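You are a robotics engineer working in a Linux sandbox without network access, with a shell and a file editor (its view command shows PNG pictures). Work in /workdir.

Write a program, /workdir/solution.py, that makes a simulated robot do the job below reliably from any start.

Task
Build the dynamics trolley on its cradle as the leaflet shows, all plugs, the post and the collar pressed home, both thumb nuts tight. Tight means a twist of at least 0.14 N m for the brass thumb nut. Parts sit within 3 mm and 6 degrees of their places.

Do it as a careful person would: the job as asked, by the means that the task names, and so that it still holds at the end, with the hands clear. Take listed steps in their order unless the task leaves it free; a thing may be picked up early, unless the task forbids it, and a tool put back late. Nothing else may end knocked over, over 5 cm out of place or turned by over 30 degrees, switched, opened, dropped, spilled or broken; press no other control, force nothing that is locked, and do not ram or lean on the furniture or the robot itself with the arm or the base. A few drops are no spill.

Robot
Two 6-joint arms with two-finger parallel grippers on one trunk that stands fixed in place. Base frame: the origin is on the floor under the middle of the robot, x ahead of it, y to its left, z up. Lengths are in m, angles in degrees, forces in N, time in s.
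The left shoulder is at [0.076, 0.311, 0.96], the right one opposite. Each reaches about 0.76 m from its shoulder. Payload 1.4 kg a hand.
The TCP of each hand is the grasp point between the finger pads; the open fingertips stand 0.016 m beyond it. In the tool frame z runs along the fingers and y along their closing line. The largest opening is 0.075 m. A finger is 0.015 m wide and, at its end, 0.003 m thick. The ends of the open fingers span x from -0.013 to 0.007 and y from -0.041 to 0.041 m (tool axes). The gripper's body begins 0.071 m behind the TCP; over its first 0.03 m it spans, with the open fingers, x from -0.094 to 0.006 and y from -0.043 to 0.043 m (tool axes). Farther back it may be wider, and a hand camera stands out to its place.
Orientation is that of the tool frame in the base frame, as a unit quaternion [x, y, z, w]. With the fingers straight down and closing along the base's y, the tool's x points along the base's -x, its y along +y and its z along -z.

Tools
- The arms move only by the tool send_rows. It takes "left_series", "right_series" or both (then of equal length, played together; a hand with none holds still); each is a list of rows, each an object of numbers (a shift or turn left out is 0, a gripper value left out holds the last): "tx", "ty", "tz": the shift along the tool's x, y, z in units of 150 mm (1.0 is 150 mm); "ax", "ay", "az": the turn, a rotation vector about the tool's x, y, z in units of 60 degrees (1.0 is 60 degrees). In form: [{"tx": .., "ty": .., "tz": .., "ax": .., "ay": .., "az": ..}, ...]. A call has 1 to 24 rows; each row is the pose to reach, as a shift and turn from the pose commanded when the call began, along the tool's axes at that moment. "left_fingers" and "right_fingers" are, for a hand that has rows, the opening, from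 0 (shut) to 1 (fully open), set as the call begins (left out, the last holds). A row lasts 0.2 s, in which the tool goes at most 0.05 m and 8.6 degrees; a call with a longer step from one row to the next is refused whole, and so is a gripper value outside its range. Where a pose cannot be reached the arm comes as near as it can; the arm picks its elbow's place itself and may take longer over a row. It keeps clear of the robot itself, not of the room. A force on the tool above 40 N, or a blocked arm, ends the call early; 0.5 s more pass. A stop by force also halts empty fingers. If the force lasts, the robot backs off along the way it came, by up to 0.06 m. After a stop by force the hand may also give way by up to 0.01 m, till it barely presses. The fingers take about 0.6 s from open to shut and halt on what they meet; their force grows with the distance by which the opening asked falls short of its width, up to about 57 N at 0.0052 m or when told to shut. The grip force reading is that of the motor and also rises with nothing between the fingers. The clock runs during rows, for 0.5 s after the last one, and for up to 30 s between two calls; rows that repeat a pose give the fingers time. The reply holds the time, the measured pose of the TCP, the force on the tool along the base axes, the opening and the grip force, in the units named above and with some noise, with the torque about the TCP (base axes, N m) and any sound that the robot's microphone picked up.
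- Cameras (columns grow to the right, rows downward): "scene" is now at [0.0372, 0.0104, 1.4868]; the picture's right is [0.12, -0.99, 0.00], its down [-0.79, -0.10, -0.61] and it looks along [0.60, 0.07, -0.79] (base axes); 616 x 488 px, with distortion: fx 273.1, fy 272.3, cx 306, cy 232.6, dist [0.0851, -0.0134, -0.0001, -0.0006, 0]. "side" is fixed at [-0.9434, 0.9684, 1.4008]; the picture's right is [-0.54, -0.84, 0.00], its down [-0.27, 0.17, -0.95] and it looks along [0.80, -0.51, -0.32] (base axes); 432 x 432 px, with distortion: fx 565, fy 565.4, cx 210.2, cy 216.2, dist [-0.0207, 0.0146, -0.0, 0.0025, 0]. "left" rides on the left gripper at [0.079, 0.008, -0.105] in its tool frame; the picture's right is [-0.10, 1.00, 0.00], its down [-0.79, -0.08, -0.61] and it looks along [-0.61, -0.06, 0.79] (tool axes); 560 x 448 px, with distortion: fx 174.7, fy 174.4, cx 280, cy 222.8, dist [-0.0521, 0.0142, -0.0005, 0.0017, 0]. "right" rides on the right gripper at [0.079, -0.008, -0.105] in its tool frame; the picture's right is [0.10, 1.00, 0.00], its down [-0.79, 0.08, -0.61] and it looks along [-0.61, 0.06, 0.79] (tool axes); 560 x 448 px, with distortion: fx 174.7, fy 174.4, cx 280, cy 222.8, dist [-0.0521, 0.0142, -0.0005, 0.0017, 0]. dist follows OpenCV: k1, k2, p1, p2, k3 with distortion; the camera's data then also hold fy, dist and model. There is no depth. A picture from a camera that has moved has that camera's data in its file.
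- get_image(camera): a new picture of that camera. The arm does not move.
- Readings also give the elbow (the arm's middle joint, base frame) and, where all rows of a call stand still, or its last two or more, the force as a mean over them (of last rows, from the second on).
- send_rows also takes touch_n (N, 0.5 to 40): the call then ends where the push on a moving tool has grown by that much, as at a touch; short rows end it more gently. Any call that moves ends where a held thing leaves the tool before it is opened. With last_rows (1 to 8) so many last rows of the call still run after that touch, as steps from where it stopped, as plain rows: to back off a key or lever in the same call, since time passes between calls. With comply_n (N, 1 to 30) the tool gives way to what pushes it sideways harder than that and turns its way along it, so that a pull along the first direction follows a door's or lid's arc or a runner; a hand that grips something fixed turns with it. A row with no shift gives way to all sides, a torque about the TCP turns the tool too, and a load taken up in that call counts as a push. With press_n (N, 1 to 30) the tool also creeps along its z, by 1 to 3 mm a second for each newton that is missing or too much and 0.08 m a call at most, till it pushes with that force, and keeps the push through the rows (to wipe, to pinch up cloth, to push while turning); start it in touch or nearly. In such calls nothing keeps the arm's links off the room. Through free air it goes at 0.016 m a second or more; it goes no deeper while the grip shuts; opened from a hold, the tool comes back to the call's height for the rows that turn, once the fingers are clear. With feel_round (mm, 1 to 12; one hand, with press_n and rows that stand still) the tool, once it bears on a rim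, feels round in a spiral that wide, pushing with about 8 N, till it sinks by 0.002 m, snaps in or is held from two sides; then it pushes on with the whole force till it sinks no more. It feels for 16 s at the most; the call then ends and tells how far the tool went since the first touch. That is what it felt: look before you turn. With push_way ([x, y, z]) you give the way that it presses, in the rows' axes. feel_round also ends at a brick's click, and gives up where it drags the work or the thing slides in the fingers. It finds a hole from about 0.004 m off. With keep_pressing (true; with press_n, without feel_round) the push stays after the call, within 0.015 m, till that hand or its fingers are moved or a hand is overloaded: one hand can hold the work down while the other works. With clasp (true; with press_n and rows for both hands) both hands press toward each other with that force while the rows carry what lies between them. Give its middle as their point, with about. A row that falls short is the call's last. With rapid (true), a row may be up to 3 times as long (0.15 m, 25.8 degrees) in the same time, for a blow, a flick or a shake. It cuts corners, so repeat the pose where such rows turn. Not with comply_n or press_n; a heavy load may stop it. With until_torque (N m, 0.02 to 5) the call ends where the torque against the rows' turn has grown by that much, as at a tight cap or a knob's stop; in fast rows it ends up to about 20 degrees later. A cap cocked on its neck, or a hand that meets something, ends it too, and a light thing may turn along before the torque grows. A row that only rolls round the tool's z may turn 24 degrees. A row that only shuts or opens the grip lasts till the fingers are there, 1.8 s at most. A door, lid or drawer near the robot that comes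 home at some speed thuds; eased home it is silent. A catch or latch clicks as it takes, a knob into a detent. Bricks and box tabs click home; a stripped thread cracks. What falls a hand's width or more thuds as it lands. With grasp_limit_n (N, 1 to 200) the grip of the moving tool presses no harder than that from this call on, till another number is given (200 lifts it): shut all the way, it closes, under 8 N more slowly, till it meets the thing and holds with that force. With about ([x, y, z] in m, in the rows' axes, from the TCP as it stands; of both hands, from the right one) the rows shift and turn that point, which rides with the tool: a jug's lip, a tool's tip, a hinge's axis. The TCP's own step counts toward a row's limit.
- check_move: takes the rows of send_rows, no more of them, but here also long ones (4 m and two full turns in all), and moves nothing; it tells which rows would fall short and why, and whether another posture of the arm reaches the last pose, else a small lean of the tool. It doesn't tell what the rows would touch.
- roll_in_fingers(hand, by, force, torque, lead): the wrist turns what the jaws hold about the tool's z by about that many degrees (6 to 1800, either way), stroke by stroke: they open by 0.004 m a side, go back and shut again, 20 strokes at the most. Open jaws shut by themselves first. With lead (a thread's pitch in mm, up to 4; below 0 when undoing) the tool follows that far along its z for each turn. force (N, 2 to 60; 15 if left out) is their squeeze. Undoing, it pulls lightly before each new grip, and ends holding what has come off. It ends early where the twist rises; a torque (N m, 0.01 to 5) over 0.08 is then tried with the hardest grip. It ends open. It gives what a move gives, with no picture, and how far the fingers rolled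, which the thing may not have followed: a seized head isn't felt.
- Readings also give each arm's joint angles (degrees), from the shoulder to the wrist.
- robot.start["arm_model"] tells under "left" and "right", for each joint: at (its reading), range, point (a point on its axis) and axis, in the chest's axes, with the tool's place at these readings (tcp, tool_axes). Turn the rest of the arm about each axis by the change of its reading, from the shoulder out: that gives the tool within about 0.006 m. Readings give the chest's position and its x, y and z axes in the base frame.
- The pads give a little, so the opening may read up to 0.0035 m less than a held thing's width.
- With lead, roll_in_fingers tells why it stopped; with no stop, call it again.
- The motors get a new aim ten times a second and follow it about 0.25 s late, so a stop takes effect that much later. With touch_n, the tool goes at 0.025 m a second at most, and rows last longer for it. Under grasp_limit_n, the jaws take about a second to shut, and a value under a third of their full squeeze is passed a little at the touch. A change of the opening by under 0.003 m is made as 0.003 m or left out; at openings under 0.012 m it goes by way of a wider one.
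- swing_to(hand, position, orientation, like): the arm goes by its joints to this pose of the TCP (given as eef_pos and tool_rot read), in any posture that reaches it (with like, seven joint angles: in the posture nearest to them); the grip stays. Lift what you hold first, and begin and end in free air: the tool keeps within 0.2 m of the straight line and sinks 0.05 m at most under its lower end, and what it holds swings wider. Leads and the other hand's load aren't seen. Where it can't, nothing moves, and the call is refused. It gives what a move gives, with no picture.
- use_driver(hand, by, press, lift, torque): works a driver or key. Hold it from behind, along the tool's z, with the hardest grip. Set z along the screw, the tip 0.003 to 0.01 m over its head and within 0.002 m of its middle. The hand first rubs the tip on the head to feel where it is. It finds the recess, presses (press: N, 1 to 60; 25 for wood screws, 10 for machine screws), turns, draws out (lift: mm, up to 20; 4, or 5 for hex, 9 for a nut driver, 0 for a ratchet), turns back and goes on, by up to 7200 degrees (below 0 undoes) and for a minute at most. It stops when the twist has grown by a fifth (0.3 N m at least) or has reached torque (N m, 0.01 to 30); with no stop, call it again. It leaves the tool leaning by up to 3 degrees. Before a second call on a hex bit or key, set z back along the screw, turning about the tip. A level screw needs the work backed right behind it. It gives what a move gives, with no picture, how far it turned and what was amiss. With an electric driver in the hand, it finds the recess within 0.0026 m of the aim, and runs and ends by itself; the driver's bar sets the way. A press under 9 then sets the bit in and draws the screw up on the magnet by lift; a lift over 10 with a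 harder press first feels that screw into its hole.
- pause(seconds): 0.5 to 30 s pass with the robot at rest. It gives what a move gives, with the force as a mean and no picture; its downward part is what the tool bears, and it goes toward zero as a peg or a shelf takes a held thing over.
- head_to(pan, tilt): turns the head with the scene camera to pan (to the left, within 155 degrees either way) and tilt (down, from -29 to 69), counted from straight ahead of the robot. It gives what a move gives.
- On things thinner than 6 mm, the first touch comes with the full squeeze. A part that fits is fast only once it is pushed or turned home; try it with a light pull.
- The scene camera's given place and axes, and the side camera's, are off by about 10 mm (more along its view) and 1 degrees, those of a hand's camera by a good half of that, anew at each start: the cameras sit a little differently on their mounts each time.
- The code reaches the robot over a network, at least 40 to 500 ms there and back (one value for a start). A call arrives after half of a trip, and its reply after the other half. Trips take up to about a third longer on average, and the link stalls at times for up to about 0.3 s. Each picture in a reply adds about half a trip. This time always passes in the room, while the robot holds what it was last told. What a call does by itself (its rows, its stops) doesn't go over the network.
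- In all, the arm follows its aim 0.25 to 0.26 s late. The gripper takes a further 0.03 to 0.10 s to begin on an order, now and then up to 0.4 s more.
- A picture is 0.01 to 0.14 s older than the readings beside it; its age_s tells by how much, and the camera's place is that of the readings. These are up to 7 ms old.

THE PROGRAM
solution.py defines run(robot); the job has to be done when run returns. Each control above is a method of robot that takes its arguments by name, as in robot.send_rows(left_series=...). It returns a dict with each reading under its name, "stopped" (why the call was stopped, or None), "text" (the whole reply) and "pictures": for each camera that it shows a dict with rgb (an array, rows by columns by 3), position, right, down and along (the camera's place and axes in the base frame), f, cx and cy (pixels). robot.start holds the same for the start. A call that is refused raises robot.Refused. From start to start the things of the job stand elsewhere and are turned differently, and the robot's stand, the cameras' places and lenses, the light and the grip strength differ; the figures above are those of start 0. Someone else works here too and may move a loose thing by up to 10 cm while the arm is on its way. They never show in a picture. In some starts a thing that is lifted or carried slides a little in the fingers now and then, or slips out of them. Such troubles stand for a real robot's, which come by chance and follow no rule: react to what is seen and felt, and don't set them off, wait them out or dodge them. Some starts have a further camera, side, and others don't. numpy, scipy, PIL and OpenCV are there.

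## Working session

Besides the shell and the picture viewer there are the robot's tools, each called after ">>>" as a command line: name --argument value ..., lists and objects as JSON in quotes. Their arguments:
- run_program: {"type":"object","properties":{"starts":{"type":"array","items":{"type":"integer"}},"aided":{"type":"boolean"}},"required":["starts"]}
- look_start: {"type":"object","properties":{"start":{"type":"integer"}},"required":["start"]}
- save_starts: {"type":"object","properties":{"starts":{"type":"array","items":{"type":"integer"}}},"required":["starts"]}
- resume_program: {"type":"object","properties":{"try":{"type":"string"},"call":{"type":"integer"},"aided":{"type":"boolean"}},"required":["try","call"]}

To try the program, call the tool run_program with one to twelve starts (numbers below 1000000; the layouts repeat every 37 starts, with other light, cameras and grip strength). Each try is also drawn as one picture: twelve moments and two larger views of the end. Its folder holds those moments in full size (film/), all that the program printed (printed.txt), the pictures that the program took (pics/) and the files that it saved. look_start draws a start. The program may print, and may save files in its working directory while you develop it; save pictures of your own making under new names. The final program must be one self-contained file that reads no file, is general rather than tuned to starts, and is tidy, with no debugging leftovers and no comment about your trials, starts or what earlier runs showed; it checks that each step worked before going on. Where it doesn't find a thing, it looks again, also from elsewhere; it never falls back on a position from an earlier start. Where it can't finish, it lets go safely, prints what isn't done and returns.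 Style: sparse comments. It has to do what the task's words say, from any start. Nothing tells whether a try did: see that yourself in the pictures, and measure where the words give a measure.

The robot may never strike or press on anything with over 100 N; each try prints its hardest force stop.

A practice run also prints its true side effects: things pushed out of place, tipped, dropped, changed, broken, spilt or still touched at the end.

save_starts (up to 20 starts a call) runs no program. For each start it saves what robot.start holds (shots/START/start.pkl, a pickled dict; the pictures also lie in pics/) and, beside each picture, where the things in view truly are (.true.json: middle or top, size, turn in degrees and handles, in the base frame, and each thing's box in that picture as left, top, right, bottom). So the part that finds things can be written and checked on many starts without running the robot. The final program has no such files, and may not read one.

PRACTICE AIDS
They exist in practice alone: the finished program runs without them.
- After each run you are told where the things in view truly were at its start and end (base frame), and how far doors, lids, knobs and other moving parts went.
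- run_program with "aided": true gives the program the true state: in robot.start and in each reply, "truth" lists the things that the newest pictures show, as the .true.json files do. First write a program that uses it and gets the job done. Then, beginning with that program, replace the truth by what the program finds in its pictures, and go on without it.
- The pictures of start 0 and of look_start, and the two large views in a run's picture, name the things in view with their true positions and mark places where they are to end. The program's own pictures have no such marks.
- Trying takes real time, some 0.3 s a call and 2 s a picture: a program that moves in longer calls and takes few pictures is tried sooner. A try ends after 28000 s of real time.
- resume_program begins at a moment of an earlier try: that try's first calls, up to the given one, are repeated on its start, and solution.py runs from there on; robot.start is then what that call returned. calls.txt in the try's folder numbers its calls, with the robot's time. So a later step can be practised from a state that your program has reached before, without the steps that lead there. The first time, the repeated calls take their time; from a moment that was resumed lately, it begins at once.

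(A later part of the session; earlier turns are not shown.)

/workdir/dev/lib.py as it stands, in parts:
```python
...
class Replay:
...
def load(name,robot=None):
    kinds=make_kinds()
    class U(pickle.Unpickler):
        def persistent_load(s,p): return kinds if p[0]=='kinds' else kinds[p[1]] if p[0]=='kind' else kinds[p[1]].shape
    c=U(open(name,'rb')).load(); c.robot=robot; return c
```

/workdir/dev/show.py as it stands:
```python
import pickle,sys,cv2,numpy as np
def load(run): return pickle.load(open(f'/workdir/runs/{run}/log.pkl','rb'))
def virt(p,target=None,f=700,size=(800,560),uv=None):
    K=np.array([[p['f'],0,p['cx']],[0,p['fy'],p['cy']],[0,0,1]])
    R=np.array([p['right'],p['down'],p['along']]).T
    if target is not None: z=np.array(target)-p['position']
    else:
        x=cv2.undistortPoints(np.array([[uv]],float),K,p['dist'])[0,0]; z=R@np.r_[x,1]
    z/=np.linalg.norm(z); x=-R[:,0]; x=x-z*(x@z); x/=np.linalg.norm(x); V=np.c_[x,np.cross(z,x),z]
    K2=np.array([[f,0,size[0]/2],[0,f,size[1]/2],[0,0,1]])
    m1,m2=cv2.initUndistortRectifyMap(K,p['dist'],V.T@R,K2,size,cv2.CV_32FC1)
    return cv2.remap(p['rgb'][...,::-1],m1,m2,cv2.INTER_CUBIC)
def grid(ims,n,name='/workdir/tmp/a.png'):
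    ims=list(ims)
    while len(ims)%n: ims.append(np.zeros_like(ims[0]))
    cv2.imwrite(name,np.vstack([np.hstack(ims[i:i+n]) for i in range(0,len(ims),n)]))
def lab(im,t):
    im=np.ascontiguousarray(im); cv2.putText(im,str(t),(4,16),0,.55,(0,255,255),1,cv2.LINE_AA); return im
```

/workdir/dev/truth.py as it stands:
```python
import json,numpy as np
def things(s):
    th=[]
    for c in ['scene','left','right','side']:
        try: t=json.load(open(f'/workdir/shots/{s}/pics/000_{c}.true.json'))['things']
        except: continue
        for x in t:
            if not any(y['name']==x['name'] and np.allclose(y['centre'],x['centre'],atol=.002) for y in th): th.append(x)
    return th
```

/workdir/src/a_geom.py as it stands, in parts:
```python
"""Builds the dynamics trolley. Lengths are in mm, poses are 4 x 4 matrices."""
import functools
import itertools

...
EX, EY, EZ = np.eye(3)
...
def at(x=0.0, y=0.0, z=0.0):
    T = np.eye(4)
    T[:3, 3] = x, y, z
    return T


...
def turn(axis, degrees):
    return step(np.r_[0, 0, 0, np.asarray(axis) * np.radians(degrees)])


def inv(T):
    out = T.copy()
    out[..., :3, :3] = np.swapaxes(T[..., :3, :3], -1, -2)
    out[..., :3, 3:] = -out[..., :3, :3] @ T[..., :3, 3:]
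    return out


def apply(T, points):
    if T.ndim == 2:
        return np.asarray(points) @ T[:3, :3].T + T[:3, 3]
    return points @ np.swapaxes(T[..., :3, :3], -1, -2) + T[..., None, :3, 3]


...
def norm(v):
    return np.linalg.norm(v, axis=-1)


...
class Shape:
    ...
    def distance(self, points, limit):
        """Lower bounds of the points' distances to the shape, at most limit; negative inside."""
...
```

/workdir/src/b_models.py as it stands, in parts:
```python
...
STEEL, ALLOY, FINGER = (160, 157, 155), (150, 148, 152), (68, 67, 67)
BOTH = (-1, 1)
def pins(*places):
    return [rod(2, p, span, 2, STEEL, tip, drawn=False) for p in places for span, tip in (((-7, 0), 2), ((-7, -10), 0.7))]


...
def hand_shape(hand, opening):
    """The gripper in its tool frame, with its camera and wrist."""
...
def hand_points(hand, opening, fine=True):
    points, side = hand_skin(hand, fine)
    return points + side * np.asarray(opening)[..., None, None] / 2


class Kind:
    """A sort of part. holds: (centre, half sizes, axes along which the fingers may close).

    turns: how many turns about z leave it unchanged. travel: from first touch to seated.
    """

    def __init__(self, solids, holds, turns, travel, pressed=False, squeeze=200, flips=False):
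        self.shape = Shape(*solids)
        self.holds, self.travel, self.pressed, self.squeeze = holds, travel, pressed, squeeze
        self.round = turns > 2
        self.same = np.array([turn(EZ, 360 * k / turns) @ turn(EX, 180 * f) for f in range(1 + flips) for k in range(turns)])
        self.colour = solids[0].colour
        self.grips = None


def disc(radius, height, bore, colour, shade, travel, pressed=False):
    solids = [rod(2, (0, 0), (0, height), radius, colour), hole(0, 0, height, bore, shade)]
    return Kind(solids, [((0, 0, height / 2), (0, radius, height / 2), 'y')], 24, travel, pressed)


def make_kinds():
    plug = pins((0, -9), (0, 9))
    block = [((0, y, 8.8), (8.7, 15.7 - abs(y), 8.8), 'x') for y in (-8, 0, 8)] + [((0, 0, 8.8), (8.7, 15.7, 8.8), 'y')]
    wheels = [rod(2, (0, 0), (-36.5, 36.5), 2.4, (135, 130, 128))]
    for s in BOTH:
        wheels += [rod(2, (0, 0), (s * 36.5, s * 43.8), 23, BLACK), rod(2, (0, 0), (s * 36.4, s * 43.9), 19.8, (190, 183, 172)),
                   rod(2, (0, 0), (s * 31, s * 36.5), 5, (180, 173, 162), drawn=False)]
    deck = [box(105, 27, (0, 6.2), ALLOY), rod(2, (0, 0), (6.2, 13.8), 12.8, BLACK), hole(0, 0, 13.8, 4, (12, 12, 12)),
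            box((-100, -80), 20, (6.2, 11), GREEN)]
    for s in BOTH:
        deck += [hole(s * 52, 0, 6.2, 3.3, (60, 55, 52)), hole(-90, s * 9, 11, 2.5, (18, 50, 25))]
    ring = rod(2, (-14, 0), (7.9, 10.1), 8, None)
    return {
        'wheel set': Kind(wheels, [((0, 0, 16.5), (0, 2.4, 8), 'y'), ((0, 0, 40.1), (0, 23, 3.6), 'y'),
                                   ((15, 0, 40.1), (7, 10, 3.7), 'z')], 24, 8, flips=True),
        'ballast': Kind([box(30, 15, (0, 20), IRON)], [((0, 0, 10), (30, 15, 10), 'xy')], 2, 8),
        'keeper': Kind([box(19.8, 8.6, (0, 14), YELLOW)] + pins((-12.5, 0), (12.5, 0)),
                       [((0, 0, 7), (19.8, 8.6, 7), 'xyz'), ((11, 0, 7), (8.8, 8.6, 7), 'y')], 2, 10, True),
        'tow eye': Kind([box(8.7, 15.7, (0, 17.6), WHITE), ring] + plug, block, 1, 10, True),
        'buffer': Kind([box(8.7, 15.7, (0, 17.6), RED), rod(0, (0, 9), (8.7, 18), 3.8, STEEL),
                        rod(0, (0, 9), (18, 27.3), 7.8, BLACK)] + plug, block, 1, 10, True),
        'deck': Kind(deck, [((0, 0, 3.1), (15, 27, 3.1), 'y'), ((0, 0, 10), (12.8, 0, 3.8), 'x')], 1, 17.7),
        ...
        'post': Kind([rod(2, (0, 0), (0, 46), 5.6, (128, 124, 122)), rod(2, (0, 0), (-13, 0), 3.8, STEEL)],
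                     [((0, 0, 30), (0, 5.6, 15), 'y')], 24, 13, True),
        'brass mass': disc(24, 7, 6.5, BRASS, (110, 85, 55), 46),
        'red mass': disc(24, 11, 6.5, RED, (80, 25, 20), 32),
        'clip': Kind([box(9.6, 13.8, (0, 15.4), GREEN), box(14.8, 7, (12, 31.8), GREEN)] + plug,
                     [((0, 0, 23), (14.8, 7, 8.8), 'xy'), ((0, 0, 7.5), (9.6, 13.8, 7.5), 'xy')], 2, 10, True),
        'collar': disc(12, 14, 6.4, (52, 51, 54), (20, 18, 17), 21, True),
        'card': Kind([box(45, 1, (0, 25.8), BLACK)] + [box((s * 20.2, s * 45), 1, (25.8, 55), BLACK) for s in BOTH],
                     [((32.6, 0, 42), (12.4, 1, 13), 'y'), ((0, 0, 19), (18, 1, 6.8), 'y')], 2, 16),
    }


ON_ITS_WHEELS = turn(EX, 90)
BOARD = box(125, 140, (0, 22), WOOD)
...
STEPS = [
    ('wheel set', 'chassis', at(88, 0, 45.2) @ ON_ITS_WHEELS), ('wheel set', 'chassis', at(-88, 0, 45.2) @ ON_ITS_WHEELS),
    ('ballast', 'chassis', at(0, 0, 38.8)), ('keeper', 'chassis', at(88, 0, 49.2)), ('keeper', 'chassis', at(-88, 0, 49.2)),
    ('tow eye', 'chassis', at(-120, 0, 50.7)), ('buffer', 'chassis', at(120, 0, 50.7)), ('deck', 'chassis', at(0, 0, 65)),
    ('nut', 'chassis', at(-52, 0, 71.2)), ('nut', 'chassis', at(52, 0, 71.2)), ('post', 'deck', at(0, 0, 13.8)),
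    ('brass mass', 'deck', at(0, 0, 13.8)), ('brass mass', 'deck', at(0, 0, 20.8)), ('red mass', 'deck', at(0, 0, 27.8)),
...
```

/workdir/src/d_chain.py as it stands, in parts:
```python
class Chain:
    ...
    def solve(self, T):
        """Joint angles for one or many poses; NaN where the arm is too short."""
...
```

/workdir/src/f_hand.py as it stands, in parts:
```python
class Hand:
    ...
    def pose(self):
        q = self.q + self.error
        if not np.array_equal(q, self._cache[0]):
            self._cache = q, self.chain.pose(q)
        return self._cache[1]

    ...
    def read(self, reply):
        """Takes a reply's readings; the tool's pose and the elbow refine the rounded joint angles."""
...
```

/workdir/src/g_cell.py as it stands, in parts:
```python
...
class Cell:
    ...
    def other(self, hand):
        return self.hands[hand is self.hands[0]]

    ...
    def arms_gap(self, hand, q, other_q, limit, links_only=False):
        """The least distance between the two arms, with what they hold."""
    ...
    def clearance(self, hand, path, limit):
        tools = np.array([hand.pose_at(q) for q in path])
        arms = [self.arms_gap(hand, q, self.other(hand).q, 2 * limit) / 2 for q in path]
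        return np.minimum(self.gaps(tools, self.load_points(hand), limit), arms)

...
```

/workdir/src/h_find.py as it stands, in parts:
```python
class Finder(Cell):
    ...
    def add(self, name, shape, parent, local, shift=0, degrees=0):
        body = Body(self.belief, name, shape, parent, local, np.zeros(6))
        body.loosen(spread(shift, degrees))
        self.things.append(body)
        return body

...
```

View /workdir/tmp/a.png

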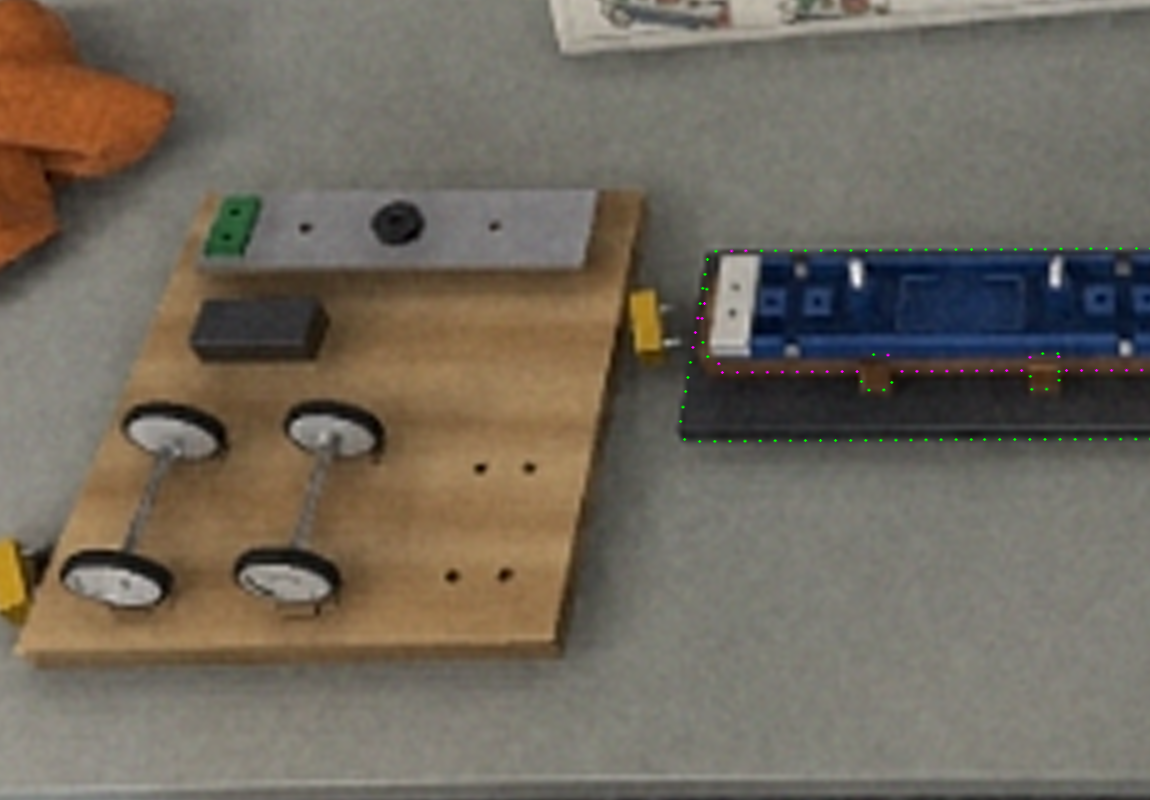

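```bash
cd /workdir
cat > src/i_plan.py <<'E'
Grip = collections.namedtuple('Grip', 'hand pose width')
PAD = np.array([(x, z) for x in np.arange(-9, 5.6) for z in np.arange(-9.5, 15) if x > -4.5 - (16 - z)])
PLAY = 7.0


def make_grips(kind):
    """Tool poses in the part's frame, with their widths, and costs that grow as the hold gets poorer."""
    poses, widths, costs, plain = [], [], [], []
    for centre, half, axes in kind.holds:
        for k, degrees, flip in itertools.product(map('xyz'.index, axes), range(0, 360, 15), BOTH):
            closing = np.eye(3)[k]
            ahead = turn(closing, degrees)[:3, :3] @ np.eye(3)[k - 1]
            if kind.round and k < 2 and flip < 0:
                continue
            reach = np.abs(ahead) @ half
            for depth in np.arange(min(reach + 2.5, 13), max(-reach + 4, -13), -2.5 if reach < 9 else -4):
                T = np.eye(4)
                T[:3, :3] = np.c_[np.cross(flip * closing, ahead), flip * closing, ahead]
                T = at(*centre) @ T @ at(1, 0, depth - 16)
                pad = apply(T, np.insert(PAD, 1, 0, 1))
                pad = pad[(np.abs(pad - centre) <= np.where(half, half, 3)).all(1)]
                if len(pad) >= 25 and kind.shape.distance(apply(T, hand_points('left', 2 * half[k] + 4)), 3).min() > 1.3:
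                    lever = norm(np.cross(pad.mean(0) - kind.shape.centre, closing) * (1, 1, 1 if kind.flips else 0.3))
                    poses.append(T)
                    widths.append(2 * half[k])
                    costs.append(70 / len(pad) + 0.025 * lever)
                    plain.append(degrees % 45 == 0)
    return tuple(map(np.array, (poses, widths, costs, plain)))


class Stand:
    """How well a hand, with each of some grips, gets at a part in a given pose."""

    def __init__(self, cell, hand, part, pose, grips, widths, lift, strain):
        self.cell, self.hand, self.part, self.widths = cell, hand, part, widths
        self.lifts = np.array([at(z=z) for z in np.arange(0, lift + 8, 8.0)])
        self.tools = pose @ part.kind.same @ grips[:, None]
        room = np.minimum(hand.room(self.tools), hand.room(self.lifts[-1] @ self.tools))
        lean = np.degrees(np.arccos(np.clip(-self.tools[..., 2, 2], -1, 1)))
        self.costs = np.where((room > 3) & (lean < 68), strain * (lean / 40) ** 2 + 0.12 * np.maximum(16 - room, 0), np.inf)
        i, s = np.nonzero(self.costs < np.inf)
        if len(i):
            gaps = cell.gaps(self.tools[i, s], hand_points(hand.name, widths[i] + PLAY, False), 5, [part])
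            self.costs[i, s] += np.where(gaps > 1, 0.1 * (5 - gaps), np.inf)
            self.costs += 0.01 * np.nan_to_num(np.abs(np.degrees(hand.chain.solve(self.tools)[..., 5]))) / 3
        self.checked = np.zeros(self.costs.shape, bool)

    def best(self, i):
        """The cost and the tool's pose for one grip, after a close check of the clearance."""
        while True:
            s = self.costs[i].argmin()
            if self.checked[i, s] or self.costs[i, s] == np.inf:
                return self.costs[i, s], self.tools[i, s]
            points = hand_points(self.hand.name, self.widths[i] + PLAY)
            gap = self.cell.gaps(self.lifts @ self.tools[i, s], points, 5, [self.part]).min()
            self.costs[i, s] += 0.15 * (5 - gap) if gap > 1 else np.inf
            self.checked[i, s] = True

    def choice(self, extra, count):
        """Some grips that work here, the best of each approach."""
        found = {}
        for i in np.argsort(self.costs.min(1) + extra):
            if len(found) >= count or self.costs[i].min() == np.inf:
                break
            key = tuple((np.round(self.tools[i, 0, :3, 1:3], 2) + 0.0).ravel())
            if sum(k == key for k in found.values()) < 3 and self.best(i)[0] < np.inf:
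                found[i] = key
        return list(found)


class Planner(Finder):
    """Chooses the grips that bring a part to its seat, from hand to hand if need be."""

    HANDOVER = 3.0

    def plan(self, part, seat, holding=None):
        """Returns a cost and the grips in turn; holding is the grip in which the part already is."""
        kind = part.kind
        kind.grips = kind.grips or make_grips(kind)
        poses, widths, costs, plain = kind.grips
        if holding:
            poses, widths = np.r_[poses, [holding.pose]], np.r_[widths, holding.width]
            costs, plain = np.r_[costs, 0], np.r_[plain, False]
        strain = 1.5 if kind.pressed else 1.0
        seats = {h: Stand(self, h, part, seat, poses, widths, kind.travel + 10, strain) for h in self.hands}
        queue, order, starts, best = [], itertools.count(), {}, (np.inf, None)
        if holding:
            best = seats[holding.hand].best(len(poses) - 1)[0], [holding]
            starts[holding.hand] = [(0.0, len(poses) - 1, holding)]
        for hand in () if holding else self.hands:
            pick = Stand(self, hand, part, part.pose, poses, widths, 24, 0.5)

            def start(i):
                cost, tool = pick.best(i)
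                return cost + costs[i], i, Grip(hand, inv(part.pose) @ tool, widths[i])

            floor = pick.costs.min(1) + seats[hand].costs.min(1) + costs
            for i in np.argsort(floor):
                if floor[i] < best[0] and start(i)[0] + seats[hand].best(i)[0] < best[0]:
                    best = start(i)[0] + seats[hand].best(i)[0], [start(i)[2]]
            if best[0] > self.HANDOVER + 2:
                starts[hand] = [start(i) for i in pick.choice(costs, 40)]
        if best[0] < self.HANDOVER + 2:
            return best
        ends = {h: seats[h].choice(costs, 40) for h in self.hands}
        least = {h: min([seats[h].best(i)[0] + costs[i] for i in ends[h]], default=np.inf) for h in self.hands}
        rest = {h: self.HANDOVER + min(least[self.other(h)], least[h] + self.HANDOVER + 0.4) for h in self.hands}
        for hand, options in starts.items():
            for cost, i, grip in options:
                heapq.heappush(queue, (cost + rest[hand], next(order), cost, i, [grip], False))
        middle = np.flatnonzero(plain & (costs < 1.6))
        same = kind.same[::2] if kind.round else kind.same
        done = set()
        while queue and queue[0][0] < best[0] and len(done) < 150:
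            _, _, cost, i, chain, last = heapq.heappop(queue)
            grip = chain[-1]
            if not last and (grip.hand, i) in done:
                continue
            if len(chain) > 1 and (self.hands_gap(*chain[-2:]) < 2.5 or self.meeting(part, *chain[-2:]) is None):
                continue
            if last:
                return cost, chain
            done.add((grip.hand, i))
            taker = self.other(grip.hand)
            others = np.union1d(middle if len(chain) < 3 else [], ends[taker]).astype(int)
            tools = same @ poses[others, None]
            gaps = self.rough_gaps(grip, taker, tools, widths[others])
            for n, j in enumerate(others):
                for s in np.argsort(-gaps[n])[:3]:
                    if gaps[n, s] > 2.5:
                        total = cost + self.HANDOVER + costs[j] + 0.15 * (8 - gaps[n, s])
                        longer = chain + [Grip(taker, tools[n, s], widths[j])]
                        if j in ends[taker]:
                            whole = total + seats[taker].best(j)[0]
                            heapq.heappush(queue, (whole, next(order), whole, j, longer, True))
                        if len(chain) < 3:
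                            heapq.heappush(queue, (total + rest[taker], next(order), total, j, longer, False))
        return best

    @staticmethod
    def rough_gaps(grip, taker, tools, widths):
        """Distances between a hand that grips and the other hand at many poses."""
        gaps = np.full(tools.shape[:2], -1.0)
        n, s = np.nonzero(tools[..., :3, 2] @ grip.pose[:3, 2] < 0.6)
        shape = hand_shape(grip.hand.name, round(grip.width + PLAY / 2))
        for fine, stride in ((False, 1), (True, 7)):
            if len(n):
                points = hand_points(taker.name, widths[n] + PLAY / 2, fine)[:, ::stride]
                gaps[n, s] = shape.distance(apply(inv(grip.pose) @ tools[n, s], points), 8).min(1)
                n, s = n[gaps[n, s] > 2.5], s[gaps[n, s] > 2.5]
        return gaps

    @staticmethod
    def hands_gap(first, second):
        """The least distance between two hands on one part, as either opens and backs away."""
        backing, least = np.array([at(z=-z) for z in (0, 10, 22, 40)]), 8
        for one, two in ((first, second), (second, first)):
            points = apply(inv(one.pose) @ two.pose @ backing, hand_points(two.hand.name, two.width + PLAY))
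            least = min(least, hand_shape(one.hand.name, round(one.width)).distance(points, 8).min())
            if least < 2.5:
                break
        return least

    def meeting(self, part, giver, taker):
        """A pose of the part over the free table at which both hands hold it at ease, or None."""
        random = np.random.default_rng(1)
        poses = np.tile(np.eye(4), (2500, 1, 1))
        poses[:, :3, :3] = Rotation.random(len(poses), random).as_matrix()
        poses[:, :3, 3] = random.uniform((-170, -60, 130), (-100, 60, 260), (len(poses), 3)) + self.cradle.pose[:3, 3] * (1, 0.5, 1)
        room = np.minimum(giver.hand.room(poses @ giver.pose), taker.hand.room(poses @ taker.pose))
        good = np.flatnonzero(room > 10)
        poses, room = poses[good], room[good]
        for grip in (giver, taker) if len(good) else ():
            room = np.minimum(room, grip.hand.room(poses @ grip.pose @ at(z=-45)))
        for k in np.argsort(0.05 * poses[:, 2, 3] - np.minimum(room, 28))[:25]:
            tools = [poses[k] @ grip.pose for grip in (giver, taker)]
            free = min(self.gaps(T, hand_points(grip.hand.name, 75), 25, [part]) for T, grip in zip(tools, (giver, taker)))
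            joints = giver.hand.joints(tools[0]), taker.hand.joints(tools[1])
            if room[k] > 10 and free >= 25 and self.arms_gap(giver.hand, *joints, 30, links_only=True) >= 20:
                return poses[k]
        return None
E
python3 - <<'E'
p='/workdir/src/a_geom.py'; s=open(p).read()
s=s.replace('import functools\nimport itertools','import collections\nimport functools\nimport heapq\nimport itertools')
open(p,'w').write(s)
p='/workdir/src/b_models.py'; s=open(p).read()
s=s.replace("self.round = turns > 2","self.round, self.flips = turns > 2, flips")
open(p,'w').write(s)
E
cat > tmp/pl.py <<'E'
import sys; sys.path.insert(0,'/workdir/dev')
from lib import *
LAY=pickle.load(open('/workdir/tmp/layouts.pkl','rb'))
st=pickle.load(open('/workdir/shots/0/start.pkl','rb'))
KINDS=make_kinds()
def world(s,flip=0,cls=None):
    class R: start=st
    c=(cls or Planner)(R()); L=LAY[s]
    C=L['C'].copy()
    if s in (8,12,13,14,15,21,25,34,36): C[:2,3]=round(((L['L'][0,3]+L['R'][0,3])/2+45-438)/50)*50+438, round((L['R'][1,3]+312)/50)*50
    for b,T in zip([c.cradle]+c.boards,(C,L['L'],L['R'])): b.local=at(z=-TABLE)@T
    for p in c.parts: p.kind=KINDS[p.name]
    ks=[p for p in c.parts if p.name=='keeper']
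    for k in L['keepers']:
        if k['centre'][2]<.755:
            p=ks.pop(); p.parent=c.table; p.local=at(k['centre'][0]*1000,k['centre'][1]*1000,8.6)@turn(EZ,k['yaw']+180*flip)@turn(EX,90)@at(z=-2)
    for h in c.hands: h.q=h.home
    return c
def desc(c,part,seat,chain):
    if chain is None: return 'NONE'
    lean=lambda T:round(np.degrees(np.arccos(np.clip(-T[2,2],-1,1))))
    g=chain[-1]; S=Stand(c,g.hand,part,seat,g.pose[None],np.array([g.width]),part.kind.travel+10,1); T=S.best(0)[1]
    return f"{lean(part.pose@chain[0].pose)}"+''.join(f"{g.hand.name[0].upper()}{'xyz'[np.abs(g.pose[:3,1]).argmax()] if not part.kind.round else ''}" for g in chain)+f"{lean(T)}"
if __name__=='__main__':
  for s in map(int,sys.argv[2:]):
    c=world(s,int(sys.argv[1])); out=[]; t=time.time()
    for name,carrier,place in STEPS:
        car=[b for b in c.things if b.name==carrier][0]; seat=car.pose@place
        part=[p for p in c.parts if p.name==name and not p.seated][0]
        t1=time.time(); cost,chain=c.plan(part,seat); out.append(f"{name[:4]}{'_' if part.parent is c.table else ''}:{desc(c,part,seat,chain)}/{cost:.0f}"+(f'({time.time()-t1:.0f}s)' if time.time()-t1>8 else ''))
        part.parent,part.local,part.seated=car,place,True
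    print(s,c.cradle.pose[:2,3].round(-1).astype(int),' '.join(out),round(time.time()-t),flush=True)
E
cat > tmp/g.py <<'E'
import sys; sys.path.insert(0,'/workdir/dev')
from lib import *
print(len(hand_points('left',20)),len(hand_points('left',20,False)))
for n,k in make_kinds().items():
    t=time.time(); g=make_grips(k); print(n,len(g[0]),g[2].min().round(2),(g[3]&(g[2]<1.6)).sum(),round(time.time()-t,1))
E
python3 tmp/g.py; timeout 500 python3 tmp/pl.py 0 7 2
```

```text
1969 56
wheel set 148 0.63 33 0.2
ballast 616 0.21 188 0.2
keeper 852 0.32 269 0.3
tow eye 350 0.38 118 0.4
buffer 384 0.39 130 0.3
deck 138 0.53 24 0.1
nut 80 0.74 20 0.0
post 106 0.75 24 0.0
brass mass 38 1.25 2 0.0
red mass 64 0.91 14 0.0
clip 590 0.33 182 0.3
collar 80 0.74 20 0.1
card 600 0.43 178 0.3
7 [440  50] whee:0L15/2 whee:0L0/1 ball:0Lx0/1 keep_:45RxLy15/6 keep_:0LxRx45/9 tow :45Ry45/4 buff:0Ry0/1 deck:0Ly0/1 nut:0L0/2 nut:0R0/2 post:15R15/1 bras:15R15/2 bras:15R15/2 red :15R15/2 clip:45Rx45/3 coll:15R15/3 card:30Ry30/2 6
2 [590  50] whee:15L45/3 whee:0L15/2 ball:30Lx30/3 keep:45Lx45/5 keep:30Lx30/4 tow :0RyLxRxLx60/19 buff:15RxLxRx60/14 deck:NONE/inf nut:30L30/4 nut:30R30/5 post:45R45/4 bras:45L45/4 bras:45R45/4 red :45R45/3 clip:NONE/inf coll:45R45/6 card:NONE/inf 12
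```

```bash
cd /workdir; (python3 tmp/pl.py 0 $(seq 0 18) > tmp/o1.txt 2>&1 & python3 tmp/pl.py 0 $(seq 19 36) > tmp/o2.txt 2>&1; wait); cat tmp/o1.txt tmp/o2.txt | sort -k2,3 | sed 's/bras:[^ ]* bras:[^ ]* //; s/ball:[^ ]* //'
```

```text
13 [ 490 -100] whee:0L45/3 whee:0L15/2 keep:30Ry30/3 keep:15Ry15/2 tow :45RxLxRy45/13(11s) buff:0Ry0/1 deck:NONE/inf nut:0R0/2 nut:0R0/2 post:15R15/1 red :15R15/2 clip:15Rx15/1 coll:0R0/2 card:30Ry30/2 13
5 [ 540 -100] whee:60R0/2 whee:0L30/2 keep:30Ry30/5 keep_:0LxRy30/6 tow :0RyLxRy45/13 buff:0Ry0/2 deck:60Ly60/5 nut:15R15/3 nut:0R0/2 post:15R15/1 red :15R15/2 clip:30Rx30/2 coll:15R15/3 card:NONE/inf 7
26 [440   0] whee:0L15/2 whee:0L0/1 keep:15Ly15/3 keep:0Ly0/1 tow :30Ry30/3 buff:0Ry0/1 deck:15Ly15/2 nut:15R15/2 nut:0R0/2 post:15R15/1 red :15R15/2 clip:30Rx30/2 coll:0R0/2 card:30Ry30/2 2
22 [440  50] whee:0L15/2 whee:0L0/1 keep:15Ly15/2 keep_:15LxRy30/6 tow :45Ry45/5 buff:0Ry0/1 deck:0Ly0/1 nut:15L15/3 nut:0R0/2 post:15R15/1 red :15R15/2 clip:45Rx45/3 coll:15R15/3 card:30Ry30/2 4
7 [440  50] whee:0L15/2 whee:0L0/1 keep_:45RxLy15/6 keep_:0LxRx45/9 tow :45Ry45/4 buff:0Ry0/1 deck:0Ly0/1 nut:0L0/2 nut:0R0/2 post:15R15/1 red :15R15/2 clip:45Rx45/3 coll:15R15/3 card:30Ry30/2 5
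1 [440 -50] whee:0L30/2 whee:0L0/1 keep:30Ry30/3 keep_:30RzLx0/6 tow :15Ry15/2 buff:0Ry0/1 deck:15Ly15/2 nut:0R0/2 nut:0R0/1 post:0R0/1 red :0R0/2 clip:15Rx15/1 coll:0R0/2 card:15Ry15/1 2
24 [440 -50] whee:45R0/2 whee:0L0/1 keep_:15LzRx0/8 keep_:0RxLy15/5 tow :15Ry15/2 buff:0Ry0/1 deck:15Ly15/2 nut:0R0/2 nut:0R0/1 post:0R0/1 red :0R0/2 clip:15Rx15/1 coll:0R0/2 card:15Ry15/1 4
27 [440 -50] whee:0L30/2 whee:0L0/1 keep:30Ry30/3 keep:0Ly0/1 tow :15Ry15/2 buff:0Ry0/1 deck:15Ly15/2 nut:0R0/2 nut:0R0/1 post:0R0/1 red :0R0/2 clip:15Rx15/1 coll:0R0/2 card:15Ry15/1 2
4 [440 -50] whee:0L30/2 whee:0L0/1 keep:30Ry30/3 keep:0Ly0/1 tow :15Ry15/2 buff:0Ry0/1 deck:15Ly15/2 nut:0R0/2 nut:0R0/1 post:0R0/1 red :0R0/2 clip:15Rx15/1 coll:0R0/2 card:15Ry15/1 2
23 [440 100] whee:0L0/1 whee:0L0/1 keep:0Ly0/1 keep_:NONE/inf tow :45Ry45/5 buff:0Ry0/1 deck:0Ly0/1 nut:0L0/2 nut:0R0/2 post:30R30/2 red :30R30/2 clip:30Ly30/3 coll:15R15/4 card:45Ry45/3 3
19 [490   0] whee:0L30/2 whee:0L0/1 keep:30Ly30/3 keep_:30LzRx30/9 tow :45Ry45/5 buff:0Ry0/1 deck:15Ly15/2 nut:30R30/3 nut:0R0/2 post:15R15/1 red :30R30/2 clip:45Rx45/3 coll:15R15/3 card:45Ry45/3 6
36 [490   0] whee:0L30/2 whee:0L0/1 keep:30Ly30/3 keep:0Ly0/1 tow :45Ry45/5 buff:0Ry0/1 deck:15Ly15/2 nut:30R30/3 nut:0R0/2 post:15R15/1 red :30R30/2 clip:45Rx45/3 coll:15R15/3 card:45Ry45/4 2
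10 [490  50] whee:0L15/2 whee:0L0/1 keep:30Ly30/3 keep:0Ly0/1 tow :45Ry45/6 buff:0Ry0/2 deck:15Ly15/2 nut:15L15/3 nut:15R15/2 post:30R30/2 red :30R30/2 clip:45Ry45/4 coll:30R30/4 card:45Ry45/3 2
12 [490  50] whee:0L15/2 whee:0L0/1 keep:30Ly30/3 keep_:30RzLx0/6 tow :45Ry45/6 buff:0Ry0/2 deck:15Ly15/2 nut:15L15/4 nut:15R15/2 post:30R30/2 red :30R30/2 clip:45Ry45/4 coll:30R30/4 card:30RyLy30/6 5
25 [490  50] whee:0L15/2 whee:0L0/1 keep:30Ly30/3 keep:0Ly0/1 tow :45Ry45/7 buff:0Ry0/2 deck:15Ly15/2 nut:15L15/4 nut:15R15/2 post:30R30/2 red :30R30/2 clip:45Ry45/4 coll:30R30/4 card:45Ry45/4 3
8 [490  50] whee:0L15/2 whee:0L0/1 keep:30Ly30/3 keep:0Ly0/1 tow :0RxLxRxLy0/15(11s) buff:0Ry0/2 deck:15Ly15/2 nut:30L30/4 nut:15R15/2 post:30R30/2 red :30R30/2 clip:45Ry45/4 coll:30R30/4 card:45Ry45/4 14
18 [490 -50] whee:0L30/3 whee:0L0/1 keep:45Ry45/4 keep_:30RxLy15/6 tow :30Ry30/3 buff:0Ry0/1 deck:30Ly30/3 nut:15R15/2 nut:0R0/2 post:15R15/1 red :15R15/2 clip:30Rx30/2 coll:15R15/3 card:30Ry30/2 2
28 [490 -50] whee:60R0/2 whee:0L0/1 keep:30Ry30/3 keep_:15LxRy30/8 tow :30Ry30/3 buff:0Ry0/1 deck:30Ly30/2 nut:15R15/2 nut:0R0/2 post:15R15/1 red :15R15/2 clip:30Rx30/2 coll:15R15/3 card:30Ry30/3 4
3 [490 100] whee:0L15/2 whee:0L0/1 keep_:15LzRx15/6 keep_:0LzRyLy0/9 tow :15RxLxRxLy15/15(13s) buff:15Ry15/2 deck:0Ly0/2 nut:15L15/3 nut:15R15/3 post:30R30/2 red :30R30/2 clip:45Lx45/4 coll:30R30/4 card:15RyLy45/7 26
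20 [540  50] whee:0L30/2 whee:0L0/1 keep:30Lx30/4 keep_:15LzRxLy0/9 tow :15RxLxRxLy0/15 buff:0Ry0/2 deck:NONE/inf nut:30L30/4 nut:30R30/4 post:30R30/3 red :45R45/3 clip:60Ry60/9 coll:30R30/5 card:NONE/inf 15
6 [540  50] whee:0L30/2 whee:0L0/1 keep_:30LzRx30/8 keep_:30Lx60/6 tow :15RxLxRxLy0/15 buff:15Ry15/2 deck:NONE/inf nut:30L30/4 nut:30R30/4 post:30R30/3 red :45R45/3 clip:60Ry60/9 coll:30R30/5 card:NONE/inf 12
29 [540 -50] whee:60R0/2 whee:0L15/2 keep:45Ry45/4 keep_:15RxLy30/6 tow :45RxLxRy45/13(8s) buff:0Ry0/2 deck:45Ly45/4 nut:30R30/4 nut:0R0/2 post:30R30/2 red :30R30/2 clip:45Rx45/3 coll:15R15/3 card:NONE/inf 11
32 [540 -50] whee:0L45/3 whee:0L15/2 keep:45Ry45/4 keep:15Ly15/3 tow :30RyLxRy45/13 buff:0Ry0/1 deck:NONE/inf nut:30R30/4 nut:0R0/2 post:30R30/2 red :30R30/2 clip:45Rx45/3 coll:15R15/3 card:30Ry30/4 8
0 [540 100] whee:0L15/2 whee:0L0/1 keep_:30Lx60/6 keep_:30LxRzLx15/12 tow :15RxLxRxLy0/15(9s) buff:30Ry30/3 deck:NONE/inf nut:15L15/3 nut:30L30/4 post:45L45/4 red :45R45/3 clip:45Lx45/3 coll:45L45/6 card:30RyLy30/7 18
17 [540 100] whee:15L15/2 whee:0L0/1 keep:15Ly15/3 keep:0Ly0/1 tow :15RxLxRxLy0/15 buff:30Ry30/3 deck:NONE/inf nut:15L15/3 nut:30L30/4 post:45R45/4 red :45R45/3 clip:45Lx45/4 coll:45L45/6 card:NONE/inf 6
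31 [540 100] whee:0L15/2 whee:0L0/1 keep:15Ly15/3 keep:0Ly0/1 tow :15RxLxRxLy0/15 buff:30Ry30/3 deck:15Ly15/4 nut:30L30/4 nut:30R30/4 post:45R45/4 red :45R45/3 clip:NONE/inf(15s) coll:45L45/6 card:NONE/inf 22
34 [540 100] whee:0L15/2 whee:0L0/1 keep:15Ly15/3 keep_:15LzRxLy0/9 tow :15RxLxRxLy0/15 buff:30Ry30/3 deck:NONE/inf nut:0L0/2 nut:30L30/4 post:45R45/4 red :45R45/3 clip:45Lx45/3 coll:45L45/6 card:NONE/inf 15
16 [590   0] whee:30L33/5 whee:0L15/2 keep:60Lx60/8 keep:30Lx30/4 tow :15RxLxRx60/15 buff:45RxLxRy30/14 deck:NONE/inf nut:45L45/6 nut:30R30/4 post:45R45/4 red :45R45/3 clip:30RxLy60/9 coll:45R45/6 card:NONE/inf 4
35 [590   0] whee:30L33/5 whee:0L15/2 keep:60Ry60/6 keep:30Lx30/4 tow :30RyLxRx60/15 buff:15RxLxRy30/13 deck:NONE/inf nut:45L45/6 nut:30R30/4 post:45R45/4 red :45R45/3 clip:30RyLy60/9 coll:45R45/6 card:NONE/inf 11
9 [590   0] whee:30L33/5 whee:0L15/2 keep:60Ry60/6 keep_:30RxLx30/9 tow :15RxLxRx60/15 buff:15RxLxRy30/13 deck:NONE/inf nut:45L45/6 nut:30R30/4 post:45R45/4 red :45R45/3 clip:15RxLy60/9 coll:45R45/6 card:NONE/inf 9
11 [590  50] whee:0L45/3 whee:0L15/2 keep:45Lx45/5 keep:30Lx30/4 tow :15RxLxRxLx60/20 buff:15RxLxRx60/14 deck:NONE/inf nut:30L30/4 nut:30R30/5 post:45R45/4 red :45R45/3 clip:45RyLy45/10 coll:45R45/6 card:NONE/inf 10
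2 [590  50] whee:15L45/3 whee:0L15/2 keep:45Lx45/5 keep:30Lx30/4 tow :0RyLxRxLx60/19 buff:15RxLxRx60/14 deck:NONE/inf nut:30L30/4 nut:30R30/5 post:45R45/4 red :45R45/3 clip:NONE/inf(12s) coll:45R45/6 card:NONE/inf 23
15 [590 -50] whee:0LR15/5 whee:0L30/2 keep:60Rx60/8 keep_:30Lx60/6 tow :15RxLxRx60/15 buff:15RxLxRy30/14 deck:NONE/inf nut:30R30/5 nut:30R30/4 post:30R30/2 red :30R30/2 clip:45Rx45/3 coll:30R30/4 card:NONE/inf 4
21 [590 -50] whee:45L47/5 whee:0L30/2 keep:45Ry45/6 keep_:30RzLx30/7 tow :45RxLyRx60/15 buff:30RxLxRx60/15 deck:NONE/inf nut:30R30/5 nut:30R30/4 post:30R30/2 red :30R30/2 clip:45Rx45/3 coll:30R30/4 card:NONE/inf 7
33 [590 -50] whee:47L47/5 whee:0L30/3 keep:60Ry60/7 keep_:NONE/inf tow :30RyLxRx60/15 buff:15RxLxRx60/14 deck:NONE/inf nut:30R30/5 nut:30R30/4 post:30R30/2 red :30R30/2 clip:45Rx45/3 coll:30R30/4 card:NONE/inf 6
30 [590 100] whee:15L45/3 whee:0L0/1 keep:30Lx30/5 keep_:0LxRyLx15/10 tow :15RxLxRxLx60/20 buff:15RxLxRx60/14 deck:NONE/inf nut:30L30/4 nut:45L45/6 post:45R45/5 red :60R60/5 clip:NONE/inf(11s) coll:45L45/7 card:NONE/inf 27
14 [640  50] whee:45L45/5 whee:30L30/4 keep:60Lx60/8 keep:30Lx30/4 tow :30RxLxRxLx60/20 buff:30RxLxRx60/16 deck:NONE/inf nut:45L45/6 nut:45R45/6 post:60R60/6 red :60R60/5 clip:NONE/inf coll:NONE/inf card:NONE/inf 10
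```

```bash
cd /workdir; python3 - <<'E'
p='/workdir/src/b_models.py'; s=open(p).read()
s=s.replace("holds: (centre, half sizes, axes along which the fingers may close).","holds: (pose, half sizes, axes along which the fingers may close).")
s=s.replace("[((0, 0, height / 2), (0, radius","[(at(z=height / 2), (0, radius")
s=s.replace("[((0, y, 8.8), (8.7, 15.7 - abs(y), 8.8), 'x') for y in (-8, 0, 8)] + [((0, 0, 8.8), (8.7, 15.7, 8.8), 'y')]","[(at(0, y, 8.8), (8.7, 7.7, 8.8), 'x') for y in (-8, 8)] + [(at(z=8.8), (8.7, 15.7, 8.8), 'xy')]")
import re
a=s.index("    return {\n        'wheel set'"); b=s.index('ON_ITS_WHEELS =')
body=re.sub(r"\(\((-?[\d.]+), (-?[\d.]+), (-?[\d.]+)\), \(",lambda m:f"(at({m[1]}, {m[2]}, {m[3]}), (" if m[1]!='0' or m[2]!='0' else f"(at(z={m[3]}), (",s[a:b])
s=s[:a]+body+s[b:]
s=s.replace("(at(z=10), (12.8, 0, 3.8), 'x')], 1, 17.7)","*boss], 1, 17.7)")
s=s.replace("    ring = rod(2, (-14","    boss = [(turn(EZ, yaw) @ at(z=10), (12.8, 0, 3.8), 'x') for yaw in range(-60, 61, 15)]\n    ring = rod(2, (-14")
s=s.replace("(12.4, 1, 13), 'y')","(12.4, 1, 13), 'xy')")
s=s.replace("rod(2, p, span, 2, STEEL, tip, drawn=False)","rod(2, p, span, 2, (215, 213, 215), tip)")
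open(p,'w').write(s)
p='/workdir/src/i_plan.py'; s=open(p).read()
a=s.index('def make_grips'); b=s.index('class Stand')
s=s[:a]+'''def make_grips(kind):
    """Tool poses in the part's frame with their widths, costs that grow as the hold gets poorer, and a thinned choice."""
    grips = []
    for frame, half, axes in kind.holds:
        for k, degrees, flip in itertools.product(map('xyz'.index, axes), range(0, 360, 10), BOTH):
            closing = flip * np.eye(3)[k]
            ahead = turn(np.eye(3)[k], degrees)[:3, :3] @ np.eye(3)[k - 1]
            facing = np.eye(4)
            facing[:3, :3] = np.c_[np.cross(closing, ahead), closing, ahead]
            reach = np.abs(ahead) @ half
            depths = np.arange(min(reach + 2.5, 13), max(3 - reach, -13), -2 if reach < 9 else -3.5)
            points = hand_points('left', 2 * half[k] + 4)
            points = points[(points[:, 2] > -25) | (np.arange(len(points)) % 3 == 0)]
            for (n, depth), aside in itertools.product(enumerate(depths), (1, -3, 5)):
                T = facing @ at(aside, 0, depth - 16)
                pad = apply(T, PAD)
                pad = pad[(np.abs(pad) <= np.maximum(half, 2.5)).all(1)]
                if len(pad) >= 22 and kind.shape.distance(apply(frame @ T, points), 3).min() > 1.2:
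                    lever = np.cross(apply(frame, pad.mean(0)) - kind.shape.centre, frame[:3, k])
                    cost = 70 / len(pad) + 0.025 * norm(lever * (1, 1, 1 if kind.flips else 0.3)) + 0.05 * abs(aside - 1)
                    grips.append((frame @ T, 2 * half[k], cost, degrees % 30 == 0 and aside == 1 and n % 2 == 0))
    return tuple(map(np.array, zip(*grips)))


'''+s[b:]
s=s.replace("PAD = np.array([(x, z) for","PAD = np.array([(x, 0, z) for")
s=s.replace("lean < 68","lean < 82")
a=s.index('    def choice'); b=s.index('class Planner')
s=s[:a]+'''    def choice(self, extra, count):
        """The best grips here, no two alike."""
        found = []
        for i in np.argsort(self.costs.min(1) + extra):
            if len(found) >= count or self.costs[i].min() == np.inf:
                break
            unlike = np.abs(self.tools[found, 0, :3] - self.tools[i, 0, :3]) * (25, 25, 25, 1)
            if (unlike.max((1, 2)) > 5.5).all() and self.best(i)[0] < np.inf:
                found.append(i)
        return found


'''+s[b:]
s=s.replace("choice(costs, 40)","choice(costs, 70)")
open(p,'w').write(s)
E
sed -n '/def make_kinds/,/^ON_ITS/p' src/b_models.py | tail -26; python3 tmp/g.py; sed -i 's/(8,12,13,14,15,21,25,34,36): C\[:2,3\]=round(\(.*\))\*50+438/(8,12,13,14,15,21,25,34,36): C[:2,3]=min(3,round(\1))*50+438/' tmp/pl.py; grep -n "8,12" tmp/pl.py
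(python3 tmp/pl.py 0 0 6 2 14 16 23 13 > tmp/o1.txt 2>&1 & python3 tmp/pl.py 0 30 33 21 31 5 3 29 > tmp/o2.txt 2>&1; wait); cat tmp/o1.txt tmp/o2.txt | sort -k2,3 | sed 's/bras:[^ ]* bras:[^ ]* //; s/ball:[^ ]* //'
```

```text
    boss = [(turn(EZ, yaw) @ at(z=10), (12.8, 0, 3.8), 'x') for yaw in range(-60, 61, 15)]
    ring = rod(2, (-14, 0), (7.9, 10.1), 8, None)
    return {
        'wheel set': Kind(wheels, [(at(z=16.5), (0, 2.4, 8), 'y'), (at(z=40.1), (0, 23, 3.6), 'y'),
                                   (at(15, 0, 40.1), (7, 10, 3.7), 'z')], 24, 8, flips=True),
        'ballast': Kind([box(30, 15, (0, 20), IRON)], [(at(z=10), (30, 15, 10), 'xy')], 2, 8),
        'keeper': Kind([box(19.8, 8.6, (0, 14), YELLOW)] + pins((-12.5, 0), (12.5, 0)),
                       [(at(z=7), (19.8, 8.6, 7), 'xyz'), (at(11, 0, 7), (8.8, 8.6, 7), 'y')], 2, 10, True),
        'tow eye': Kind([box(8.7, 15.7, (0, 17.6), WHITE), ring] + plug, block, 1, 10, True),
        'buffer': Kind([box(8.7, 15.7, (0, 17.6), RED), rod(0, (0, 9), (8.7, 18), 3.8, STEEL),
                        rod(0, (0, 9), (18, 27.3), 7.8, BLACK)] + plug, block, 1, 10, True),
        'deck': Kind(deck, [(at(z=3.1), (15, 27, 3.1), 'y'), *boss], 1, 17.7),
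        'nut': disc(11, 14, 3.4, BRASS, (45, 30, 10), 11.5),
        'post': Kind([rod(2, (0, 0), (0, 46), 5.6, (128, 124, 122)), rod(2, (0, 0), (-13, 0), 3.8, STEEL)],
                     [(at(z=30), (0, 5.6, 15), 'y')], 24, 13, True),
        'brass mass': disc(24, 7, 6.5, BRASS, (110, 85, 55), 46),
        'red mass': disc(24, 11, 6.5, RED, (80, 25, 20), 32),
        'clip': Kind([box(9.6, 13.8, (0, 15.4), GREEN), box(14.8, 7, (12, 31.8), GREEN)] + plug,
                     [(at(z=23), (14.8, 7, 8.8), 'xy'), (at(z=7.5), (9.6, 13.8, 7.5), 'xy')], 2, 10, True),
        'collar': disc(12, 14, 6.4, (52, 51, 54), (20, 18, 17), 21, True),
        'card': Kind([box(45, 1, (0, 25.8), BLACK)] + [box((s * 20.2, s * 45), 1, (25.8, 55), BLACK) for s in BOTH],
                     [(at(32.6, 0, 42), (12.4, 1, 13), 'xy'), (at(z=19), (18, 1, 6.8), 'y')], 2, 16),
    }


ON_ITS_WHEELS = turn(EX, 90)
1969 56
wheel set 1112 0.63 36 0.6
ballast 3160 0.21 168 0.5
keeper 4412 0.32 257 1.1
tow eye 1984 0.38 92 1.0
buffer 2200 0.39 114 1.2
deck 1043 0.52 44 1.1
nut 840 0.93 32 0.1
post 1088 0.83 48 0.2
brass mass 391 1.75 0 0.1
red mass 652 1.17 23 0.1
clip 3310 0.33 178 1.1
collar 840 0.93 32 0.1
card 3730 0.42 196 0.7
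10:    if s in (8,12,13,14,15,21,25,34,36): C[:2,3]=min(3,round(((L['L'][0,3]+L['R'][0,3])/2+45-438)/50))*50+438, round((L['R'][1,3]+312)/50)*50
13 [ 490 -100] whee:50R10/2 whee:5L10/1 keep:30Ry30/3 keep:20Ry20/2 tow :20Ry20/3 buff:0Ry0/1 deck:40LyRyLx40/17 nut:0R0/2 nut:0R0/2 post:10R10/1 red :10R10/2 clip:20Rx20/1 coll:10R10/2 card:20Rx20/1 12
5 [ 540 -100] whee:55R5/2 whee:5L25/2 keep:40Rx40/5 keep_:0LxRy30/7 tow :30Rx30/4 buff:0Ry0/2 deck:50Ly50/4 nut:20R20/3 nut:10R10/2 post:20R20/1 red :20R20/2 clip:30Rx30/2 coll:20R20/3 card:30Rx30/2 9
23 [440 100] whee:0L0/1 whee:0L0/1 keep:0Ly0/1 keep_:40RxLy0/7 tow :50Ly50/5 buff:0Ry0/1 deck:0Ly0/1 nut:0L0/2 nut:10R10/2 post:20R20/2 red :30R30/3 clip:40Lx40/3 coll:30L30/4 card:40Ry40/3 12
3 [490 100] whee:5L5/1 whee:0L0/1 keep_:20LxRy20/6 keep_:0LzRxLy0/9 tow :0RxLxRxLy0/14 buff:10Ry10/1 deck:0Ly0/2 nut:10L10/3 nut:20R20/3 post:30R30/2 red :30R30/3 clip:40Ly40/4 coll:30R30/4 card:60Rx60/5 17
6 [540  50] whee:5L25/2 whee:0L0/1 keep_:10LxRy30/7 keep_:30Lx60/6 tow :0RyLxRxLy0/15 buff:10Ry10/2 deck:10LyRyLx40/16 nut:30L30/3 nut:30R30/3 post:30R30/2 red :40R40/3 clip:60Ry60/8 coll:40R40/5 card:50Rx50/4 15
29 [540 -50] whee:60R0/2 whee:5L10/2 keep:40Ry40/4 keep_:20RzLx20/6 tow :40Rx40/5 buff:0Ry0/2 deck:40Ly40/4 nut:30R30/3 nut:20R20/3 post:20R20/1 red :20R20/2 clip:40Rx40/3 coll:20R20/3 card:30Rx30/3 9
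0 [540 100] whee:0L15/2 whee:0L0/1 keep_:30Lx60/6 keep_:30LxRzLx10/11 tow :30RyLy50/12 buff:30Ry30/3 deck:0LxRyLx0/15 nut:20L20/3 nut:30L30/3 post:40R40/3 red :40R40/3 clip:50Lx50/4 coll:40L40/5 card:60Rx60/7 27
31 [540 100] whee:0L15/2 whee:0L0/1 keep:30Ly30/3 keep:0Ly0/1 tow :20RxLxRxLy0/14 buff:10Ry10/3 deck:0LyRyLx0/14 nut:20L20/3 nut:30R30/3 post:40R40/3 red :40R40/3 clip:60Lx60/9 coll:40R40/5 card:60Rx60/6 15
16 [590   0] whee:20L50/4 whee:0L15/2 keep:50Lx50/6 keep:30Lx30/3 tow :20RxLxRx60/15 buff:20Rx20/4 deck:NONE/inf nut:40R40/4 nut:30R30/3 post:40R40/3 red :40R40/3 clip:50Rx50/6 coll:40R40/5 card:50Rx50/4 8
14 [590  50] whee:15L45/3 whee:5L5/2 keep:40Lx40/5 keep:20Lx20/3 tow :20RxLxRxLx20/18 buff:30Rx30/4 deck:NONE/inf nut:40L40/4 nut:40R40/4 post:40R40/3 red :40R40/4 clip:20RxLy60/11 coll:40R40/5 card:60Rx60/5 12
2 [590  50] whee:15L45/3 whee:5L5/2 keep:40Lx40/5 keep:20Lx20/3 tow :0RyLxRxLx20/17 buff:30Rx30/4 deck:NONE/inf nut:30L30/3 nut:40R40/4 post:40R40/3 red :40R40/4 clip:40RyLy40/9 coll:40R40/5 card:60Rx60/5 10
21 [590 -50] whee:40L42/5 whee:5L35/2 keep:50Ry50/6 keep_:30RzLx30/7 tow :50Rx50/6 buff:20Rx20/3 deck:NONE/inf nut:40R40/4 nut:30R30/3 post:30R30/2 red :30R30/3 clip:50Rx50/4 coll:30R30/4 card:40Rx40/3 9
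33 [590 -50] whee:40L42/5 whee:10L35/2 keep:50Ry50/7 keep_:20LzRx40/9 tow :50Rx50/6 buff:20Rx20/4 deck:NONE/inf nut:40R40/4 nut:30R30/3 post:30R30/2 red :30R30/3 clip:50Rx50/4 coll:30R30/4 card:40Rx40/3 9
30 [590 100] whee:20L35/3 whee:0L0/1 keep:30Lx30/4 keep_:0LxRyLx40/11(15s) tow :20RxLxRxLx20/17 buff:30Rx30/4 deck:NONE/inf nut:30L30/3 nut:40L40/4 post:50R50/4 red :50R50/4 clip:60Lx60/9 coll:50L50/6 card:60RxLx60/9 34
```

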